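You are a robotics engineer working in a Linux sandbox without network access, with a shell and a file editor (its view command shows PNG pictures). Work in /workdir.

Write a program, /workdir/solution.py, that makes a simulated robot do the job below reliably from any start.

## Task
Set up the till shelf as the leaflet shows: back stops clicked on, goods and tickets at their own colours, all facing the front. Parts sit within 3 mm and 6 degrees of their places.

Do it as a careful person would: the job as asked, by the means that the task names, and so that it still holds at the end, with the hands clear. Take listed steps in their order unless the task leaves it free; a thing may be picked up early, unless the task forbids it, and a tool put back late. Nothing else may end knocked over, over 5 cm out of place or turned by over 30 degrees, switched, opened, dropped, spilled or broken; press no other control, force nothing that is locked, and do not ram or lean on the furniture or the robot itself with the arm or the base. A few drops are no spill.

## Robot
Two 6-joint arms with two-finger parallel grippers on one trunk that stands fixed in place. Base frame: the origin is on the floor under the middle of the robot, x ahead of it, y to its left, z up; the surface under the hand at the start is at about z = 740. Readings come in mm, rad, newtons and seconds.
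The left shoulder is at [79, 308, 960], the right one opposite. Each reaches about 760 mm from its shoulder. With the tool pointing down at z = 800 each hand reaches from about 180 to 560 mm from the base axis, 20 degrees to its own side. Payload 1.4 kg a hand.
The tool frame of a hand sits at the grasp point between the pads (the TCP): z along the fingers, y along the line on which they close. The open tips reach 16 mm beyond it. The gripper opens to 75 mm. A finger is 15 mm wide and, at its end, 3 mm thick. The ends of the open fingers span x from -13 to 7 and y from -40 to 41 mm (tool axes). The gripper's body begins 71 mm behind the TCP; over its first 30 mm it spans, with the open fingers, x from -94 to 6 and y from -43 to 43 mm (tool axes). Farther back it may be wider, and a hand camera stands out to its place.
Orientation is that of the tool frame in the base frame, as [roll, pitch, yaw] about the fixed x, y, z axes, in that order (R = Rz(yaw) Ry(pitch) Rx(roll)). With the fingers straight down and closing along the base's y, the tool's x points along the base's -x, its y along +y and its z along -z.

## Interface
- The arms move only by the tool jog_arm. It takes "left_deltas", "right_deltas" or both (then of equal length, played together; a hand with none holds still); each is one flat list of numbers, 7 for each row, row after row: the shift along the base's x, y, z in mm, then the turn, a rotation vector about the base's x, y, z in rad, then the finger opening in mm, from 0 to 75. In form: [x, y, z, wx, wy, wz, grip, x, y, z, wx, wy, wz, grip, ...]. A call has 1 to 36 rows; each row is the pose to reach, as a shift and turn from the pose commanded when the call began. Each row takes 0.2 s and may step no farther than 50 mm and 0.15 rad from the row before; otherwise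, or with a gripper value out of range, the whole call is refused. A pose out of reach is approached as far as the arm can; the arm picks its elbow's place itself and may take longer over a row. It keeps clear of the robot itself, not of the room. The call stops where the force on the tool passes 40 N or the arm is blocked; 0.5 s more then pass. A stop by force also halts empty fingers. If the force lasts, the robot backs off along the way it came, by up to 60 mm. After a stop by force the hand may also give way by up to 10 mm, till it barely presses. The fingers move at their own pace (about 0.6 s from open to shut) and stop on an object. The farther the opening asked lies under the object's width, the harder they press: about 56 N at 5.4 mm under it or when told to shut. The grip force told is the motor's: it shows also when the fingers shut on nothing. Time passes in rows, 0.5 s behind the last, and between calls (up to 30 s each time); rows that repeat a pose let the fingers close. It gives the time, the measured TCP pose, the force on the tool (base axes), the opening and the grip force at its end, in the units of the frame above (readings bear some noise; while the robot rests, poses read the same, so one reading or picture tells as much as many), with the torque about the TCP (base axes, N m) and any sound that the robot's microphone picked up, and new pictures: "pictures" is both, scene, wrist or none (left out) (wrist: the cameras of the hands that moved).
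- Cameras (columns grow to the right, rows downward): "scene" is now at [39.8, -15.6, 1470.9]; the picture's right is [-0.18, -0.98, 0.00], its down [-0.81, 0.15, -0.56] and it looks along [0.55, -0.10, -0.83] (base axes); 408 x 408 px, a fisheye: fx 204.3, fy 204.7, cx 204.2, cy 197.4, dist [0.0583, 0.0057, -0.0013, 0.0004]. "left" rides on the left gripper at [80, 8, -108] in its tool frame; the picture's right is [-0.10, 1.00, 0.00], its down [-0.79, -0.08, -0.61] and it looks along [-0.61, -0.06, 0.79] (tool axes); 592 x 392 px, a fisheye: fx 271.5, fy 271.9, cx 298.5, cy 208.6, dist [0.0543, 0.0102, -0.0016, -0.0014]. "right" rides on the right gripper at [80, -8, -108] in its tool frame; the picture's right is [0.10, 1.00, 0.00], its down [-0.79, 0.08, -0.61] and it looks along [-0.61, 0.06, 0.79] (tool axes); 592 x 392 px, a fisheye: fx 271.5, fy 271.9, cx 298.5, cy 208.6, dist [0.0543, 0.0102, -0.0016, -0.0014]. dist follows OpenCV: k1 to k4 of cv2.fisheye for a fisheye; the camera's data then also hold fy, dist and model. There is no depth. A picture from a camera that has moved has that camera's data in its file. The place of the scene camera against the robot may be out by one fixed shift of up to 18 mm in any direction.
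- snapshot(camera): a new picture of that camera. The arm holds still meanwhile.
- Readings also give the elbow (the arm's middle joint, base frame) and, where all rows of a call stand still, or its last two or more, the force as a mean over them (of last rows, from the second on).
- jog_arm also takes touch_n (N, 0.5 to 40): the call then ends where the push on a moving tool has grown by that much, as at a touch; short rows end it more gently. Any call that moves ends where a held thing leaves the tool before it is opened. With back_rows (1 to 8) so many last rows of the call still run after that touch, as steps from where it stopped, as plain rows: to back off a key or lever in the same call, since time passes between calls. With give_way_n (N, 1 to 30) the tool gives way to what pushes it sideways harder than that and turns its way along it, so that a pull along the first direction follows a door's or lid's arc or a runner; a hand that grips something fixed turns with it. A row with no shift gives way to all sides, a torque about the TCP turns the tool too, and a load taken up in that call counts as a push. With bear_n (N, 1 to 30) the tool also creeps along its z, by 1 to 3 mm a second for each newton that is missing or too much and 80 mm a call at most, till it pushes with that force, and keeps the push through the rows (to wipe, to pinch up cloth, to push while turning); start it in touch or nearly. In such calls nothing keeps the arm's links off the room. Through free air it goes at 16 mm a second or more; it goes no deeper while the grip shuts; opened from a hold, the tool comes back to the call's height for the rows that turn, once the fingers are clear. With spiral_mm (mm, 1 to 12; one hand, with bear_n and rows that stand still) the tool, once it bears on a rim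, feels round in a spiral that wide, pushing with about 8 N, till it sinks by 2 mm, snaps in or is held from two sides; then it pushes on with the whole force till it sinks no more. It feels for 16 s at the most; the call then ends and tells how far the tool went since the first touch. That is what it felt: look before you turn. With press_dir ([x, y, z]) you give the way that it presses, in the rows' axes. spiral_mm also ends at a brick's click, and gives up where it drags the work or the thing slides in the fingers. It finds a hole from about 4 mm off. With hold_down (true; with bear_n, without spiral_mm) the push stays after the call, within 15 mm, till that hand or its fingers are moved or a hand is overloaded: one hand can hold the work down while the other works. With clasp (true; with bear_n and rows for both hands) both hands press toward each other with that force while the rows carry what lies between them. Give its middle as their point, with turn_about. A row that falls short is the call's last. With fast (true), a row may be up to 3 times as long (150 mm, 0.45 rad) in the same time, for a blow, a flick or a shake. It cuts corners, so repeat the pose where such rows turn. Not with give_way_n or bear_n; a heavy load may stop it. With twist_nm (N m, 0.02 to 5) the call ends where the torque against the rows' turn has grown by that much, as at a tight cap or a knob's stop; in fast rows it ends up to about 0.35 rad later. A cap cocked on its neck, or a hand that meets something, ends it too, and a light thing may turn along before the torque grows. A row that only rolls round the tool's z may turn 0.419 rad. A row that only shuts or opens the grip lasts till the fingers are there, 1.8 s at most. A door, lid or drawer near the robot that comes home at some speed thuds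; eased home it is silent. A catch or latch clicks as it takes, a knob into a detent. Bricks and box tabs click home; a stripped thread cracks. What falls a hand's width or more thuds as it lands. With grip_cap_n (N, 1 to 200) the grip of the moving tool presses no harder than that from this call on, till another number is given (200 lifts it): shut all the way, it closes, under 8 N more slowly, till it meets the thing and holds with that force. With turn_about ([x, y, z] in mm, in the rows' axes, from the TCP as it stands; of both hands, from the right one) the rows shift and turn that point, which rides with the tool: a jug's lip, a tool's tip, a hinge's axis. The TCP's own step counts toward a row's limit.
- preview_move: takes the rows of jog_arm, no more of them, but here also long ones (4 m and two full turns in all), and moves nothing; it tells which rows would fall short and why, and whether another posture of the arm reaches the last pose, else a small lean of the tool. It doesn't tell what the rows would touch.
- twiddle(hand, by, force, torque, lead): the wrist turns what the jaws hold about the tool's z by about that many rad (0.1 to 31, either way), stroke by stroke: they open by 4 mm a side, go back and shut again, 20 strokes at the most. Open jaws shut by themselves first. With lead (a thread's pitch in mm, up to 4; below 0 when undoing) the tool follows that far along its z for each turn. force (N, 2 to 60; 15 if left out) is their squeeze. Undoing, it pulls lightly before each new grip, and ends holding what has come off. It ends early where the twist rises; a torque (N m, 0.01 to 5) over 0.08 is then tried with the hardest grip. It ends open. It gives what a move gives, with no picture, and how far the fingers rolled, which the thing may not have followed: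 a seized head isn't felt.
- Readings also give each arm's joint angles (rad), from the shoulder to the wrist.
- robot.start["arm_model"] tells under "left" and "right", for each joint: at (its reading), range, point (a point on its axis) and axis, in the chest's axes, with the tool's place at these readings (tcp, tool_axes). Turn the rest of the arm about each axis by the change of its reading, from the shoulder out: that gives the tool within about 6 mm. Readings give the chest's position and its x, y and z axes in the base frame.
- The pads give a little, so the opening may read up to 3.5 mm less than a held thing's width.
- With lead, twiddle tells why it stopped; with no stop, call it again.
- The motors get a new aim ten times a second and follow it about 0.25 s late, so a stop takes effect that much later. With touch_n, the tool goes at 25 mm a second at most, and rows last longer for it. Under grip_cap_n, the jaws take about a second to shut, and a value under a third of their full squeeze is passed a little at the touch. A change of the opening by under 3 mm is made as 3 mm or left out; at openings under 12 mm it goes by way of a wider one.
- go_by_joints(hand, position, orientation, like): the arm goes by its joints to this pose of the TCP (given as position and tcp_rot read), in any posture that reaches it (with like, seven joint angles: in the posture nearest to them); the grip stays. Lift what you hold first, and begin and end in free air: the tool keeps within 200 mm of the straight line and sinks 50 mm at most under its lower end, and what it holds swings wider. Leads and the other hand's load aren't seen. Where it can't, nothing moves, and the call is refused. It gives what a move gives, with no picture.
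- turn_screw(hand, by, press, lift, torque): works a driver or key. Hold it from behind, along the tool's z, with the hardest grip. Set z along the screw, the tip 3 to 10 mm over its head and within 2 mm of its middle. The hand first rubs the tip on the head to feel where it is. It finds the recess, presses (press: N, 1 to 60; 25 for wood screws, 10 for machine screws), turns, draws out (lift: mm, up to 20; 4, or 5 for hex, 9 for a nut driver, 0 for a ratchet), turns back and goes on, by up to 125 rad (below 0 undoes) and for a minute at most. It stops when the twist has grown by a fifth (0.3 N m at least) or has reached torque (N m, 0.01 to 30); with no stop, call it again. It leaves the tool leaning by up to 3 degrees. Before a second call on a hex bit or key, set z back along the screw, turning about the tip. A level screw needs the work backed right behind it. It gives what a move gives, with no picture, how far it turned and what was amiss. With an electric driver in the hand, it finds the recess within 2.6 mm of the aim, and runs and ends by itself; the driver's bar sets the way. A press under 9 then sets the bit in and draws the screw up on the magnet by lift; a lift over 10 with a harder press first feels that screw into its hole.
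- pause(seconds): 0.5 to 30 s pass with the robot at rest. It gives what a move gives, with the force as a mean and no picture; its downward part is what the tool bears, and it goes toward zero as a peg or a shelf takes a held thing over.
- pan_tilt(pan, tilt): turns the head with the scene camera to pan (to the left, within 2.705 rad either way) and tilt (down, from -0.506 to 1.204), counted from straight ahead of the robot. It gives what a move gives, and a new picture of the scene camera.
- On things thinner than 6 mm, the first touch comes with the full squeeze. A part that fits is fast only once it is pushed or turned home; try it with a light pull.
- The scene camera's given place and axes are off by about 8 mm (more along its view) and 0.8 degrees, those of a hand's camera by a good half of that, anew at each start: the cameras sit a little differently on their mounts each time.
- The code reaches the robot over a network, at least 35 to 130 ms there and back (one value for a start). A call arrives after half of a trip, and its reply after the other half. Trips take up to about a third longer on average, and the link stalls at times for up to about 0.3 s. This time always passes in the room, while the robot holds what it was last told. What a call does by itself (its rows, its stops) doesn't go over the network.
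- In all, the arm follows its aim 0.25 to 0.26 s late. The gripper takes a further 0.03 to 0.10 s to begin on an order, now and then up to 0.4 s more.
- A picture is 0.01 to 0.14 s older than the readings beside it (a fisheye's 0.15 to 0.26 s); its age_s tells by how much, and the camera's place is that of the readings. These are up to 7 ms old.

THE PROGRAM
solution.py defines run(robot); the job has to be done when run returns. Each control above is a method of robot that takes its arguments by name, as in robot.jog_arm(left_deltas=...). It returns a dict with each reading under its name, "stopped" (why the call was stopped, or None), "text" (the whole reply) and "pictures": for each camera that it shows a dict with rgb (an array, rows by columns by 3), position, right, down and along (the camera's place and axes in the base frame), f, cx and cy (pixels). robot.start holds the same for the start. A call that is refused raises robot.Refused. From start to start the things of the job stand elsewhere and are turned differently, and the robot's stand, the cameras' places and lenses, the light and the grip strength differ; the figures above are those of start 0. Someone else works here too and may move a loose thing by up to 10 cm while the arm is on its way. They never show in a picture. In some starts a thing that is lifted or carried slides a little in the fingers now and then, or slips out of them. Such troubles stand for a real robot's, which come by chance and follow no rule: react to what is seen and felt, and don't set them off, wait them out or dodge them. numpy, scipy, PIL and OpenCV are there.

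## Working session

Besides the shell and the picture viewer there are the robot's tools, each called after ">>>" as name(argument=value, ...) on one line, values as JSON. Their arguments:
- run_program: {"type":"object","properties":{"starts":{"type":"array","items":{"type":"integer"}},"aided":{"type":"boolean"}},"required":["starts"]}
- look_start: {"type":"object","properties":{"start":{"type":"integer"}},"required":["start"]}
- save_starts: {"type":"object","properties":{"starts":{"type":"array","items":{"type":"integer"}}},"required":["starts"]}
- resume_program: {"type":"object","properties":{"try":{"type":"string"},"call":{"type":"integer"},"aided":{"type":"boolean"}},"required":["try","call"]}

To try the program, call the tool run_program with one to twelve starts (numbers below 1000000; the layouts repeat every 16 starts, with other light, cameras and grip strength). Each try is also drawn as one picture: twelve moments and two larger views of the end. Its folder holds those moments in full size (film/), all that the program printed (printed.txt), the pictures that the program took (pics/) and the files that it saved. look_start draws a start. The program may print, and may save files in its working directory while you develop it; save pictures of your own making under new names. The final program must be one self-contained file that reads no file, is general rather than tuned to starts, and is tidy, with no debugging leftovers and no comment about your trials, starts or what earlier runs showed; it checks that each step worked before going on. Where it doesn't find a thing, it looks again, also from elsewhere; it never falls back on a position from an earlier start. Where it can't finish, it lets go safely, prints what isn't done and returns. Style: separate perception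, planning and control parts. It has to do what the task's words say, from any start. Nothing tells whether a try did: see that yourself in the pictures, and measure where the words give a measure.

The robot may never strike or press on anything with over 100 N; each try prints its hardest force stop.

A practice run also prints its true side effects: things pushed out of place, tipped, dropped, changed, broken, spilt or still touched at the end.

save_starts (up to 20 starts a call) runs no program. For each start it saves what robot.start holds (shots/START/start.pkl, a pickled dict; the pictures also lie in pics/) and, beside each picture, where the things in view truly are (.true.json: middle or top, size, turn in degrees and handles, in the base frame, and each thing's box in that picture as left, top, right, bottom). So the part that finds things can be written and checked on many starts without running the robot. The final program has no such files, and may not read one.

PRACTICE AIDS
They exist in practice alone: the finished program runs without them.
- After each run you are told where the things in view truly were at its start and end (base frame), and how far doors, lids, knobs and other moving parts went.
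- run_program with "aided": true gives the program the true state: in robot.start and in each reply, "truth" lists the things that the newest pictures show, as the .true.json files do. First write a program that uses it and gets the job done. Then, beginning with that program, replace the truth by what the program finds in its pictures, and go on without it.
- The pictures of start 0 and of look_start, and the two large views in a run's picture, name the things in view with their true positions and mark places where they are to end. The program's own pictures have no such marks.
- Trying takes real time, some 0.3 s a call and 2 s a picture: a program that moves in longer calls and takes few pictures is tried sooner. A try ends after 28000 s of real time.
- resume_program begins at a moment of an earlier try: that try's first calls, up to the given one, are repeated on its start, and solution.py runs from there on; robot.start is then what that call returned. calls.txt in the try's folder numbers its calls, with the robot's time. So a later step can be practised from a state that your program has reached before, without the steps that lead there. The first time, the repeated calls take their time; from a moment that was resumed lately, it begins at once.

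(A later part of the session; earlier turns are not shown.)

```bash
cd /workdir && ls && wc -l src/*.py devtail.py && cat src/g_job.py
```

```text
build.py
bundle.py
dev.py
devtail.py
exp1.py
exp10.py
exp11.py
exp12.py
exp2.py
exp3.py
exp4.py
exp5.py
exp6.py
exp7.py
exp8.py
exp9.py
explore_head.py
kin.py
kin0.py
lg.py
models0.py
mont.py
ov.py
parts0.py
pics
runs
shots
show_truth.py
solution.py
src
start0
tmp
util.py
  174 src/a_geometry.py
   94 src/b_models.py
  107 src/b_models2.py
  173 src/c_vision.py
  229 src/c_vision2.py
  161 src/c_vision3.py
  103 src/d_kinematics.py
  235 src/e_planning.py
  248 src/f_control.py
  325 src/g_job.py
   74 devtail.py
 1923 total
# ======================================================================================
# The job
# ======================================================================================

GATE_HOVER, GATE_EXCESS = 5.0, 4.0
PROBES = ((0, 0), (0, 0), (-1, 0), (1, 0), (0, 1), (0, -1))
CLICK_FORCES = (17, 21, 24, 27)
HEAD_POSES = ((0.2, 0.95), (0.55, 0.95), (-0.25, 0.95))
SWEEP_POINTS = ((560, -330), (560, -80), (560, 150), (560, 380), (500, 620))
ROUNDS, TRIES_EACH_ROUND = 2, 4


def weighting(axes, leeway, way=None):
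    """Weighs a twist by the leeway in a part's axes. With a way down, the miss counts where that way ends."""
    weights = np.kron(np.eye(2), axes[:3, :3].T)
    if way is not None:
        weights[:2, 2] += weights[:2, :3] @ (way + UP)
    return weights / np.reshape(leeway, (6, 1))


class Job:
    def __init__(self, robot):
        self.robot = robot
        self.arms = {side: Arm(robot, side) for side in SIGN}
        self.models = [arm.model for arm in self.arms.values()]
        self.bench, self.steps, self.goals, self.upset = None, [], [], False

    # ---- getting about

    def room(self, arm):
        return Room([thing for thing in self.bench.things if thing is not arm.load], arm.model)

    def go(self, arm, joints):
        for other in self.arms.values():
            if other is not arm:
                self.park(other)
        self.route(arm, joints)

    def route(self, arm, joints):
        vias = plan_route(arm.model, self.room(arm), arm.joints, joints, arm.balls())
        log('route', arm, vias)  # dev
        if vias is None:
            raise Setback('there is no clear route')
        arm.travel(vias)

    def park(self, arm):
        if not arm.parked:
            self.route(arm, PARKED[arm.side])
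            arm.parked = True

    def withdraw(self, arm):
        """Takes the open hand straight away from what is between its fingers."""
        _, away = way_out(arm.model, self.room(arm), arm.tool(), round(arm.asked_opening))
        arm.slide([shifted(arm.tool(), STANDOFF * unit(UP - arm.tool()[:3, 2])) if away is None else away])

    def favourite(self):
        return next((arm.model for arm in self.arms.values() if not arm.parked), None)

    # ---- looking

    def look(self, arm, focus=None):
        return self.bench.look(arm, arm.picture(), focus)

    def look_down(self, arm, point, focus=None, swing=0.0):
        self.go(arm, vantage(arm.model, point, swing=swing))
        return self.look(arm, focus)

    def scene_picture(self, pan, tilt):
        self.robot.pan_tilt(pan=pan, tilt=tilt)
        self.robot.pause(seconds=0.5)
        return Picture(self.robot.snapshot(camera='scene')['pictures']['scene'])

    def survey(self):
        """Looks over the desk with the scene camera till the shelf and all parts are found."""
        for head in HEAD_POSES:
            if self.bench and not self.bench.missing(self.goals):
                break
            picture = self.scene_picture(*head)
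            if self.bench is None:
                place, score = find_shelf(picture)
                if score < 0.45:
                    continue
                self.bench = Bench(picture, place)
                self.steps = leaflet(self.bench.shelf.place)
                self.goals = sum(self.steps, [])
            self.bench.search(self.bench.scene_view(picture), self.bench.missing(self.goals))
        log('survey', self)  # dev

    def calibrate(self, arm):
        for swing in (0.0, 0.2, -0.2):
            if not arm.model.calibrated:
                self.look_down(arm, self.bench.shelf.place[:3, 3], swing=swing)
        if not arm.model.calibrated:
            raise Setback(f'the {arm.side} camera does not find the shelf')

    def spare_parts(self, kinds):
        placed = [goal.part for goal in self.goals]
        return [part for part in self.bench.parts if part.kind in kinds and part not in placed]

    def sweep(self, kind):
        """Looks over the desk with the hand cameras till a part of this kind is found."""
        for x, y in SWEEP_POINTS:
            if not self.spare_parts([kind]):
                arm = self.arms['left' if y > 0 else 'right']
                self.calibrate(arm)
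                self.bench.search(self.look_down(arm, np.array([x, y, DESK_Z])), [kind])

    def lose(self, part):
        self.bench.forget(part)
        for goal in self.goals:
            if goal.part is part:
                goal.part = None

    # ---- taking a part

    def choose(self, goal):
        """The part for a goal, with an eye on the goals that draw on the same parts."""
        if goal.part:
            return goal.part
        self.sweep(goal.kind)
        parts = self.spare_parts([goal.kind])
        if not parts:
            raise Setback(f'no {goal.kind.name} is to be found')
        if len(parts) == 1:
            return parts[0]
        kinds = [other.kind for step in self.steps if goal in step for other in step]
        pending = [other for other in self.goals if other.kind in kinds and not other.part and other is not goal]
        return choose_part(self.models, self.bench.things, self.spare_parts(kinds), [goal] + pending)[1]

    def approach(self, part, goal):
        """Brings a hand close to a part, with the part in sight."""
        seen = False
        for _ in range(6):
            transfer = plan_transfer(self.models, self.bench.things, part, goal, self.favourite())
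            if transfer is None:
                raise Setback(f'the {part.name} cannot be brought there')
            log('plan', transfer)  # dev
            arm = self.arms[transfer.arm.side]
            if not arm.model.calibrated:
                self.calibrate(arm)
                continue
            if seen and distance_between(arm.tool(), transfer.standoff) < 45:
                return arm, transfer
            arm.asked_opening = part.kind.opening
            self.go(arm, arm.model.reach(transfer.standoff)[0])
            seen = self.look(arm, part).shows(part)
            if not seen and not self.look_down(arm, part.place[:3, 3], part).shows(part):
                self.lose(part)
                raise Setback(f'the {part.name} is not where it was')
        raise Setback(f'the {part.name} cannot be approached')

    def pick(self, arm, transfer):
        part = transfer.part
        weights = weighting(part.place, (2, 2, 2, 2 * DEG, 5 * DEG, 2 * DEG))
        arm.slide([transfer.standoff] * (distance_between(arm.tool(), transfer.standoff) > 15)
                  + [part.place @ transfer.grasp])
        self.look(arm, part)
        if distance_between(arm.tool(), part.place @ transfer.grasp) > 35:
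            raise Setback(f'the {part.name} has been moved')
        arm.settle(part.place @ transfer.grasp, (0, 0, 0), weights, 4)
        arm.take(part)
        for goal in self.goals:
            if goal.part is part:
                goal.part = None
                return self.lift(arm, goal)
        arm.slide([shifted(arm.tool(), LIFT * UP)])

    # ---- setting a part down

    def lift(self, arm, goal):
        """Takes the held part straight up out of a goal."""
        arm.weight = arm.load.kind.weight
        rise = goal.hover[2] - goal.offset_of(arm.load)[2]
        if rise > 5:
            arm.slide([shifted(arm.tool(), rise * UP)])

    def line_up(self, arm, passage, leeway):
        """Brings the held part to where a plunge takes it through a passage."""
        way = arm.plunge_way(passage[:3, 3])
        weights = weighting(passage, np.insert(leeway, 2, 3.0), way)
        for attempt in range(4):
            tool = shifted(passage, -GATE_HOVER * way) @ inverse(arm.grip)
            if np.abs(arm.model.exactly(tool) - arm.joints).max() > 0.06:
                arm.slide([tool])
            if not arm.settle(tool, arm.grip[:3, 3], weights) and attempt > 0:
                return
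            self.look(arm)

    def pass_gate(self, arm, goal, gate):
        part, through = arm.load, gate.offset[2] - gate.depth
        for probe in PROBES:
            if not can_place(arm.model, self.room(arm), goal, arm.grip):
                raise Setback(f'the {part.name} has slid too far in the fingers')
            self.line_up(arm, goal.at(gate.offset + np.r_[gate.leeway[:2] * probe, 0]), gate.leeway)
            log('offset', 'lined', goal, part)  # dev
            for shake in (False, True, True):
                arm.plunge(part.place[:3, 3], goal.offset_of(part)[2] - through + GATE_EXCESS, shake)
                log('offset', 'plunged', goal, part)  # dev
                self.look(arm)
                log('offset', 'seen', goal, part)  # dev
                offset = goal.offset_of(part)
                aside = np.abs(offset[:2] - gate.offset[:2]) - gate.leeway[:2]
                if offset[2] < through and gate is goal.gates[-1] and aside.max() > 2:
                    raise Setback(f'the {part.name} has gone down beside its place')
                if offset[2] < through:
                    return
                if aside.max() > 1.2:
                    break
        raise Setback(f'the {part.name} does not go in')

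    def seat(self, arm, goal):
        """Brings a part that is through its gates to the bottom, and pushes it home."""
        part = arm.load
        if goal.offset_of(part)[2] > 1.5:
            arm.slide([goal.at((0, 0, -0.5)) @ inverse(arm.grip)], 6)
        if goal.clicks:
            for force in CLICK_FORCES:
                arm.press(force)
                if arm.heard_click:
                    return
            raise Setback(f'the {part.name} does not click on')
        arm.press(goal.push)
        self.look(arm)
        log('offset', 'seated', goal, part)  # dev
        if goal in self.goals and not goal.met_by(part, foot=True):
            raise Setback(f'the {part.name} does not sit right')

    def lower(self, arm, goal):
        """Takes the held part to a goal and down into it."""
        for tries_left in (2, 1, 0):
            try:
                self.go(arm, arm.model.reach(goal.at(goal.hover) @ inverse(arm.grip))[0])
                self.look(arm)
                for gate in goal.gates:
                    self.pass_gate(arm, goal, gate)
                return self.seat(arm, goal) if goal.push else None
            except Setback as setback:
                log('RETRY', setback)  # dev
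                if not arm.holds():
                    raise
                if goal.clicks and arm.heard_click:
                    return
                self.lift(arm, goal)
                if not tries_left:
                    raise setback

    def put(self, arm, goal):
        part = arm.load
        self.lower(arm, goal)
        arm.let_go(part.kind.release)
        goal.part, goal.done = part, goal.clicks
        part.expect(SPREAD_RELEASED, goal.settled(part))
        part.place = part.anchor
        self.withdraw(arm)
        seen = self.look(arm, part).shows(part)
        log('offset', 'left', goal, part)  # dev
        if goal not in self.goals and part.kind.stands:
            return part.expect(SPREAD_STANDING)
        if goal in self.goals and not goal.done and not (seen and goal.met_by(part)):
            seen = self.look_down(arm, part.place[:3, 3], part).shows(part)
            log('offset', 'again', goal, part)  # dev
            if not (seen and goal.met_by(part)):
                raise Setback(f'the {part.name} has not stayed in its place')
        part.expect(SPREAD_SLOTTED, part.place)
        goal.done = True

    # ---- the whole

    def recover(self):
        """Frees the hands, takes them out of the way, and looks for what has been lost."""
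        for arm in self.arms.values():
            if arm.holds():
                self.put(arm, plan_rest(arm.model, self.bench.things, arm.load, arm.grip))
            elif arm.load:
                self.lose(arm.load)
                arm.let_go(arm.load.kind.opening)
            elif self.room(arm).clearance([arm.tool()], arm.balls())[0] < 20:
                self.withdraw(arm)
        if self.bench.missing(self.goals):
            for arm in self.arms.values():
                self.park(arm)
            self.survey()

    def attempt(self, name, step, *arguments):
        """Does a step, after making good the last setback. Tells whether that went well."""
        try:
            if self.upset:
                self.recover()
            self.upset = False
            step(*arguments)
        except (Setback, self.robot.Refused) as setback:
            log('SETBACK', setback)  # dev
            print(f'{name}: {setback}')
            self.upset = True
        return not self.upset

    def carry(self, goal):
        arm, transfer = self.approach(self.choose(goal), goal)
        self.pick(arm, transfer)
        self.put(arm, transfer.goal)

    def clear_hands(self):
        for arm in self.arms.values():
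            self.park(arm)

    def do(self):
        for arm in self.arms.values():
            arm.jump(PARKED[arm.side])
            arm.parked = True
        self.survey()
        if self.bench is None:
            return print('Nothing is done: the shelf was not found.')
        for step in self.steps:
            for _, goal, _ in itertools.product(range(ROUNDS), step, range(TRIES_EACH_ROUND)):
                if skipped(goal): continue  # dev
                if not goal.done:
                    self.attempt(goal.name, self.carry, goal)
        any(self.attempt('at the end', self.clear_hands) for _ in range(3))
        undone = [goal.name for goal in self.goals if not goal.done]
        undone = [goal.name for goal in self.goals if not goal.done and not skipped(goal)]  # dev
        print('Not done: ' + ', '.join(undone) if undone else 'The shelf is set up.')


def run(robot):
    Job(robot).do()
```

```bash
cd /workdir && cat src/f_control.py devtail.py
```

```text
# ======================================================================================
# Control: soft joints with friction
# ======================================================================================

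STIFFNESS = np.array([80.0, 80.0, 80.0, 10.0, 10.0, 10.0]) * 1000
# By how much a joint's aim leads it: to bear the arm, at rest, and on top of that while it slides.
SAG = np.array([0.0, -3.8, -3.0, -1.2, 0.0, 0.0]) / 1000
REST_LEAD = SAG + np.array([2.0, 0.0, 0.0, 0.0, 4.0, 4.0]) / 1000
FRICTION = np.array([7.0, 1.6, 9.8, 12.3, 14.0, 13.0]) / 1000
FRICTION_BY_LEVER = np.array([0.0, 0.051, 0.022, 0.045, 0.0, 0.0]) / 1000
# A pulse of two rows moves a joint once its lead is so many times the friction.
PULSE_THRESHOLD = np.array([1.7, 1.41, 1.28, 1.14, 1.17, 1.12])
PULSE_GAIN = np.array([0.6, 1.1, 1.05, 0.78, 0.62, 0.61])
PULSE_SCATTER = np.array([2.2, 6.5, 5.0, 3.0, 1.6, 1.7]) / 1000
KICK, LIGHT_TOUCH = 0.018, 1.0
SHAKE = np.array([(0, 0, 0, 1, 0, 0), (0, 0, 0, 0, 1, 0), (0, 0, 0, -1, 0, 0), (0, 0, 0, 0, -1, 0)] * 2)
JOINTS = np.arange(6)
JOINT_SETS = [list(chosen) for size in range(1, 7) for chosen in itertools.combinations(JOINTS, size)]
# Paces in mm for each row.
TRAVEL_PACE, NEAR_PACE, CREEP_PACE, PACE_CHANGE = 42.0, 16.0, 3.0, 11.0


class Setback(Exception):
    """A step did not work."""


def rows_along(arm, joints, paces):
    """Joint angles for each row along a line through these, speeding up and slowing down gently."""
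    tools = [arm.tool(angles) for angles in joints]
    lengths = np.maximum([distance_between(a, b) for a, b in zip(tools, tools[1:])],
                         np.maximum(200 * np.abs(np.diff(joints, axis=0)).max(1), 1e-3))
    marks = np.r_[0, np.cumsum(lengths)]
    gone = np.linspace(0, marks[-1], int(marks[-1] / 2) + 3)
    limit = np.array(paces, float)[np.clip(np.searchsorted(marks, gone) - 1, 0, len(paces) - 1)]
    headings = unit(np.diff(np.array(tools)[:, :3, 3], axis=0))
    straightness = np.r_[-1, np.sum(headings[1:] * headings[:-1], 1), -1]
    for mark, share in zip(marks, (0.5 + straightness / 2) ** 2):
        corner = np.argmin(np.abs(gone - mark))
        limit[corner] = min(limit[corner], CREEP_PACE + share * TRAVEL_PACE)
    limit = np.sqrt((limit ** 2 + 2 * PACE_CHANGE * np.abs(gone[:, None] - gone)).min(1))
    times = np.r_[0, np.cumsum(2 * np.diff(gone) / (limit[1:] + limit[:-1]))]
    gone = np.interp(np.linspace(0, times[-1], int(np.ceil(times[-1])) + 1), times, gone)
    return np.array([np.interp(gone, marks, column) for column in np.transpose(joints)]).T


class Arm:
    """Moves one arm by aims for its joints that make up for their friction and for the load."""

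    def __init__(self, robot, side):
        self.robot, self.side = robot, side
        picture = Picture(robot.start['pictures'][side])
        self.model = ArmModel(side, measure_mount(picture, side, robot.start[side + '_opening']))
        self.sliding_trim, self.pulse_trim = np.zeros((2, 6)), np.zeros((2, 6))
        self.joints = self.command = self.load = self.grip = self.first_grip = None
        self.asked_opening, self.held_opening, self.weight = 75.0, 0.0, 0.0
        self.parked = self.heard_click = False
        self._read(robot.start)

    def _read(self, reply):
        sign = SIGN[self.side]
        self.read_tool = pose(reply[self.side + '_position'],
                              Rotation.from_euler('xyz', reply[self.side + '_tcp_rot']).as_matrix())
        angles = np.delete(reply[self.side + '_joint angles'], 2) - [0, 0, 0, 0, np.pi / 2, 0]
        joints = (angles * [-sign, 1, 1, 1, sign, -sign] + joints_for(self.side, self.read_tool, np.inf)[0]) / 2
        if self.joints is not None:
            self.model.wander(joints - self.joints)
        self.joints, self.opening = joints, reply[self.side + '_opening']
        self.heard_click |= bool(re.search('heard:.*(snap|click)', reply['text']))
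        if self.load:
            self.load.place = self.tool() @ self.grip

    def tool(self):
        return self.model.tool(self.joints)

    def balls(self):
        return loaded_balls(self.load.kind, self.grip) if self.load else hand_balls(round(self.asked_opening))

    def picture(self):
        return Picture(self.robot.snapshot(camera=self.side)['pictures'][self.side])

    def jump(self, joints):
        """Lets the robot take the arm to a posture through free air."""
        tool, sign = tool_at(self.side, joints), SIGN[self.side]
        like = np.insert(joints * [-sign, 1, 1, 1, sign, -sign] + [0, 0, 0, 0, np.pi / 2, 0], 2, 0)
        self._read(self.robot.go_by_joints(hand=self.side, position=tool[:3, 3].tolist(), like=like.tolist(),
                                           orientation=Rotation.from_matrix(tool[:3, :3]).as_euler('xyz').tolist()))
        self.command = tool

    def _send(self, aims, **options):
        self.parked = False
        for first in range(0, len(aims), 36):
            tools = [tool_at(self.side, aim) for aim in aims[first:first + 36]]
            rows = [[*difference(tool, self.command), self.asked_opening] for tool in tools]
            steps = np.diff(np.vstack([np.zeros(7), rows]), axis=0)
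            if np.linalg.norm(steps[:, :3], axis=1).max() > 49 or np.linalg.norm(steps[:, 3:6], axis=1).max() > 0.147:
                options['fast'] = True
            reply = self.robot.jog_arm(**{self.side + '_deltas': np.ravel(rows).tolist()}, **options)
            self._read(reply)
            self.command = self.read_tool if reply['stopped'] or 'now the measured' in reply['text'] else tools[-1]
            log('send', self, aims, reply)  # dev
            if reply['stopped']:
                raise Setback(f'the {self.side} arm was stopped: {reply["stopped"]}')
            if self.load and not self.holds():
                raise Setback(f'the {self.load.name} has slipped out of the fingers')

    def _bearing(self, joints, upward):
        """The lead that gives an upward force at the held part."""
        if not upward:
            return np.zeros(6)
        point = apply(self.model.tool(joints) @ self.grip, self.load.model.centre)
        return upward * self.model.rates(joints, point)[2] / STIFFNESS

    def _friction(self, joints):
        """The lead that each joint's friction takes up. It grows with the hand's lever about the joint."""
        tool, points, axes = linkage(self.side, joints)
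        return FRICTION + FRICTION_BY_LEVER * np.abs(np.cross(axes, (tool[:3, 3] + points[5]) / 2 - points)[:, 2])

    def _sliding(self, joints, heading):
        """The aim that keeps the joints sliding, each in its heading of -1, 0 or 1, through this posture."""
        lead = SAG + heading * self._friction(joints) + self.sliding_trim[(heading > 0).astype(int), JOINTS]
        return joints + np.where(heading == 0, REST_LEAD, lead) + self._bearing(joints, self.weight)

    def _rest(self, joints):
        return self._sliding(joints, np.zeros(6))

    def follow(self, vias, paces):
        """Goes along straight lines in joint space through the vias."""
        joints = rows_along(self.model, [self.joints] + list(vias), paces)
        aims, heading, held = [], np.zeros(6, int), joints[0]
        for index in range(1, len(joints)):
            ahead = joints[min(index + 1, len(joints) - 1)] - held
            moving = np.abs(ahead) > 0.003
            heading = np.where(moving, np.sign(ahead), heading).astype(int)
            held = np.where(moving, joints[index], held)
            aims.append(self._sliding(joints[index], heading))
        self._send(aims + [aims[-1], self._rest(joints[-1])])
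        log('follow', self, joints, heading)  # dev
        if norm(self.model.tool(joints[-1])[:3, 3] - self.tool()[:3, 3]) > 25:
            self._send([self._rest(self.joints)], fast=True)
            raise Setback(f'the {self.side} arm is held up')
        slid = np.abs(joints[-1] - joints[max(len(joints) - 5, 0)]) > 0.015
        return np.where(slid, heading, 0), joints[-1] - self.joints

    def travel(self, vias):
        """Goes through free air, and learns from how far the joints fell short."""
        heading, short = self.follow(vias, [TRAVEL_PACE] * len(vias))
        self.sliding_trim[(heading > 0).astype(int), JOINTS] += 0.15 * np.clip(short, -0.015, 0.015) * (heading != 0)

    def slide(self, tools, pace=NEAR_PACE):
        """Moves the tool along straight lines through these poses."""
        vias, start = [], self.tool()
        for end in tools:
            shares = np.linspace(0, 1, int(distance_between(end, start) / 12) + 2)[1:]
            vias += [self.model.exactly(nudged(start, share * difference(end, start))) for share in shares]
            start = end
        self.follow(vias, [pace] * len(vias))

    def pulse(self, change):
        """Moves joints by small angles with a short push, which their friction makes stick."""
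        before, way = self.joints, (change > 0).astype(int)
        lead = SAG + np.sign(change) * PULSE_THRESHOLD * self._friction(before) + self.pulse_trim[way, JOINTS]
        lead = np.where(change == 0, REST_LEAD, lead + change / PULSE_GAIN)
        aim = before + lead + self._bearing(before, self.weight)
        self._send([aim, aim, self._rest(before + change)], fast=True)
        log('pulse', self, change, self.joints - before, lead)  # dev
        if np.abs(change).max() < 0.05:
            short = np.clip((before + change - self.joints) / PULSE_GAIN, -0.01, 0.01)
            self.pulse_trim[way, JOINTS] += 0.3 * short * (change != 0)
            self.pulse_trim = np.clip(self.pulse_trim, -0.012, 0.012)

    def miss(self, target, point, weights):
        """The weighted twist that is left to bring the tool to the target, at a point that rides with it."""
        twist = difference(target @ pose(point), self.tool() @ pose(point))
        return weights @ twist

    def settle(self, target, point, weights, tries=6):
        """Pulses the joints that help most till the weighted miss is under one. Tells whether anything moved."""
        for attempt in range(tries):
            miss = self.miss(target, point, weights)
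            log('settle', self, miss)  # dev
            if np.abs(miss).max() < 1:
                return attempt > 0
            rates = weights @ self.model.rates(self.joints, apply(self.tool(), point))
            sway, options = np.sum(rates ** 2, 0), []
            for chosen in JOINT_SETS:
                columns, change = rates[:, chosen], np.zeros(6)
                change[chosen] = np.linalg.solve(columns.T @ columns + np.diag(0.04 * sway[chosen]), columns.T @ miss)
                scatter = sway[chosen] @ (PULSE_SCATTER[chosen] ** 2 + 0.04 * change[chosen] ** 2)
                options.append((np.sum((miss - rates @ change) ** 2) + 0.5 * scatter, change))
            left, change = min(options, key=lambda option: option[0])
            if left > miss @ miss:
                return attempt > 0
            self.pulse(change)
        return True

    def plunge_way(self, point):
        """The shift of a point for each mm that the shoulder alone lowers it."""
        rates = self.model.rates(self.joints, point)[:3, 1]
        return rates / -rates[2]

    def plunge(self, point, depth, shake=False):
        """Lowers a point by the shoulder alone, so that it goes a known way. A shaking wrist helps it past a rim."""
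        shoulder_only = np.eye(6)[1] * np.sign(depth)
        end = self.joints + shoulder_only * abs(depth / self.model.rates(self.joints, point)[2, 1])
        aim = self._sliding(end, shoulder_only)
        swings = SHAKE * (1.25 * self._friction(self.joints) + 0.01)
        before = self.joints  # dev
        self._send([aim + KICK * shoulder_only] + list(aim + KICK / 2 * shoulder_only + swings) * shake + [aim, aim],
                   fast=True)
        log('pulse', self, end - before, self.joints - before, aim - before)  # dev

    def press(self, force):
        """Pushes the held part straight down on what it rests on, then eases off to a light touch."""
        self.weight = 0.0
        pushes = list(np.linspace(0, force, int(force / 5) + 2)[1:])
        leads = [self._bearing(self.joints, -push) for push in pushes + [force] + pushes[-2::-2] + [LIGHT_TOUCH]]
        friction = self._friction(self.joints)
        aims = [self.joints + SAG + lead + np.clip(lead, -friction, friction) for lead in leads]
        self._send(aims[:-1] + [self.joints + SAG + leads[-1]])

    def set_opening(self, opening, **options):
        """Moves the fingers while the arm stays where it is."""
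        self.asked_opening = float(opening)
        rows = [0, 0, 0, 0, 0, 0, self.asked_opening]
        reply = self.robot.jog_arm(**{self.side + '_deltas': rows}, **options)
        self._read(reply)
        log('grip', self, reply)  # dev

    def take(self, part):
        """Closes the fingers on a part, which lines it up with them."""
        kind = part.kind
        self.set_opening(0, grip_cap_n=kind.squeeze)
        if not max(kind.width - 4.5, 1.0) < self.opening < kind.width + 2.5:
            self.set_opening(kind.opening)
            raise Setback(f'the fingers missed the {part.name}')
        hold, closing = inverse(self.tool()) @ part.place @ pose(kind.hold), np.array([0, 1, 0])
        hold[1, 3] = 0
        across = hold[:3, 1] if len(kind.yaws) == 1 else unit(np.cross(hold[:3, 2], np.cross(closing, hold[:3, 2])))
        hold[:3, :3] = turn(np.cross(across, closing)) @ hold[:3, :3]
        self.grip = self.first_grip = hold @ pose(-kind.hold)
        self.load, self.weight, self.held_opening, self.heard_click = part, kind.weight, self.opening, False

    def holds(self):
        return self.load is not None and self.opening > max(self.held_opening - 4, 1.0)

    def let_go(self, opening):
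        self.load, self.weight = None, 0.0
        self.set_opening(opening)
import os, pickle, time, traceback
ONLY = None
_T0 = time.time(); _LOG = []; _NOW = [0.0]; _N = [0]
np.set_printoptions(precision=1, suppress=True, linewidth=200, floatmode='fixed')
def skipped(goal):
    return ONLY is not None and not any(w in goal.name for w in ONLY)
def _w(*a):
    with open('log.txt', 'a') as f: print('%4d %6.1f' % (_N[0], _NOW[0]), *a, file=f)
def _tw(t): return '%s %s' % (np.array(t[:3]), np.array(t[3:]) / DEG)
def _overlay(view, name):
    sc = 2; pic = view.picture; im = cv2.resize(pic.rgb, None, fx=sc, fy=sc, interpolation=cv2.INTER_CUBIC)
    for t in view.traced():
        o = view.outline(t, 4); px, _ = o.seen(pic, inverse(view.camera) @ t.place)
        for q, cr in zip(px, o.before == o.behind):
            cv2.circle(im, tuple(np.rint(((q + .5) * sc - .5) * 16).astype(int)), 10, (0, 255, 255) if cr else (255, 0, 0) if view.lacks(t) else (255, 255, 0), -1, cv2.LINE_AA, 4)
    cv2.imwrite(name, im[::-1, ::-1, ::-1])
_TRUE = {}; _JOB = []
_NAMES = {'green bottle': 'hand gel bottle', 'pink bottle': 'bubble mix bottle', 'blue box': 'cotton bud box', 'back stop': 'back stop', 'divider': 'shelf divider', **{c + ' ticket': c + ' price ticket' for c in ('pink', 'blue', 'green')}}
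def _truth(part):
    if 'shelf' not in _TRUE or not _JOB: return ''
    s = _TRUE['shelf']; S = upright(s['centre'][0], s['centre'][1], 740, (s['yaw'] + 90) * DEG) @ pose((6.0, 0, 0))
    mine = inverse(_JOB[0].bench.shelf.place) @ part.place; c = apply(mine, part.model.centre)
    same = [(apply(inverse(S), t['centre']), t) for t in _TRUE['all'] if t['name'] == _NAMES[part.name]]
    if not same: return 'T none'
    p, t = min(same, key=lambda e: norm(e[0] - c))
    return 'T err %s yaw %.0f/%.0f tilt %.0f/%.0f' % (c - p, yaw_of(mine) / DEG, t['yaw'] - s['yaw'], lean_of(mine) / DEG, t['tilt'])
def log(what, *a):
    if what == 'send':
        arm, aims, r = a; _LOG.append(('send', _N[0], arm.side, np.array(aims), arm.joints, r['stopped'], r[arm.side + '_contact_force'], arm.weight))
    elif what == 'follow':
        arm, joints, heading = a; _LOG.append(('follow', _N[0], arm.side, joints, heading, arm.joints, arm.weight, arm.sliding_trim.copy()))
        _w('follow', arm.side[0], len(joints) - 1, 'rows, short', np.rint((joints[-1] - arm.joints) * 1000).astype(int), heading, 'mm', arm.model.tool(joints[-1])[:3, 3] - arm.tool()[:3, 3], 'open %.1f' % arm.opening)
    elif what == 'pulse':
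        arm, want, got, lead = a; _LOG.append(('pulse', _N[0], arm.side, want, got, lead, arm.joints, arm.weight))
        _w('   pulse', np.rint(want * 1000).astype(int), '->', np.rint(got * 1000).astype(int))
    elif what == 'settle': _w('  miss', a[1])
    elif what == 'grip': _w('grip', a[0].asked_opening, '->', a[0].opening, 'N', a[1][a[0].side + '_gripper_force'], a[1]['stopped'])
    elif what == 'look':
        arm, view, cam, focus = a; tool0 = cam @ inverse(arm.model.mount); tool1 = view.camera @ inverse(arm.model.mount)
        s = ' '.join('%s:%.2f/%d' % (''.join(w[0] for w in t.name.split()) + ('*' if t is focus or t is arm.load else ''), view.support[t], view.count[t]) for t in view.count if view.count[t] > 10)
        _w('LOOK', arm.side[0], 'tool', _tw(difference(tool1, tool0)), ('grip ' + _tw(difference(arm.load.place, tool1 @ arm.grip))) if arm.load else '', s, 'col %.2f ' % view.colour_fit(arm.load or focus) + _truth(arm.load or focus) if (arm.load or focus) in view.things else '')
        _LOG.append(('truth', _N[0], _TRUE.get('all')))
        _LOG.append(('look', _N[0], arm.side, arm.joints, arm.opening, arm.model.mount, cam, view.doubt, view.camera, view.doubt_left, arm.grip if arm.load else None, [(t.name, t.place, t.spread, t in view.riders) for t in view.things], arm.weight))
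    elif what == 'route': _w('route', a[0].side, None if a[1] is None else [np.rint(a[0].model.tool(v)[:3, 3]).astype(int).tolist() for v in a[1]])
    elif what == 'plan':
        t = a[0]; z = t.grasp[:3, 2]; _w('PLAN', t.part.name, np.rint(t.part.place[:3, 3]), 'yaw %.0f' % (yaw_of(t.part.place) / DEG), '->', t.goal.name, np.rint(t.goal.place[:2, 3]), t.arm.side, 'tilt %.0f yaw %.0f cost %.1f' % (np.arccos(-z[2]) / DEG, np.arctan2(z[1], z[0]) / DEG, t.cost))
    elif what == 'survey':
        _JOB[:] = a[:1]
        if a[0].bench: _w('survey', a[0].bench.shelf.place[:2, 3], '%.1f' % (yaw_of(a[0].bench.shelf.place) / DEG), [(p.name, *np.rint(p.place[:2, 3]).astype(int).tolist()) for p in a[0].bench.parts])
    elif what == 'offset': _w('OFF', a[0], a[1].name, _tw(a[1].offset_of(a[2])), _truth(a[2]) if a[0] not in ('plunged',) else '')
    elif what == 'sought':
        if a[4]: _w('SOUGHT', a[0].name, _tw(difference(a[0].place, a[1])), 'support %.2f -> %.2f' % (a[2].support.get(a[0], -1), a[3].support[a[0]]))
    else: _w(what, *a)
class _Counted:
    def __init__(self, robot): self._r = robot; self.start = robot.start; self.Refused = robot.Refused
    def __getattr__(self, name):
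        f = getattr(self._r, name)
        def call(**kw):
            _N[0] += 1; r = f(**kw)
            if 'time_s' in r: _NOW[0] = r['time_s']
            if r.get('truth'):
                _TRUE['all'] = r['truth']
                for t in r['truth']:
                    if t['name'] == 'till shelf': _TRUE['shelf'] = t
            odd = [l for l in r.get('text', '').split('\n') if l and not l.startswith(('left_', 'right_', 'time', 'chest', 'head', 'left joints allow', 'right joints allow', 'stops so far', 'mean force'))]
            odd = [l[:300] for l in odd if 'truth' not in l]
            if odd and name != 'snapshot' and name != 'pan_tilt': _w('!!', odd)
            return r
        return call
_run = run
def run(robot):
    try: _run(_Counted(robot))
    except Exception: _w(traceback.format_exc()); print(traceback.format_exc()[-200:])
    pickle.dump(_LOG, open('log.pkl', 'wb')); print('wall %.0f s, sim %.0f s, calls %d' % (time.time() - _T0, _NOW[0], _N[0]))
```

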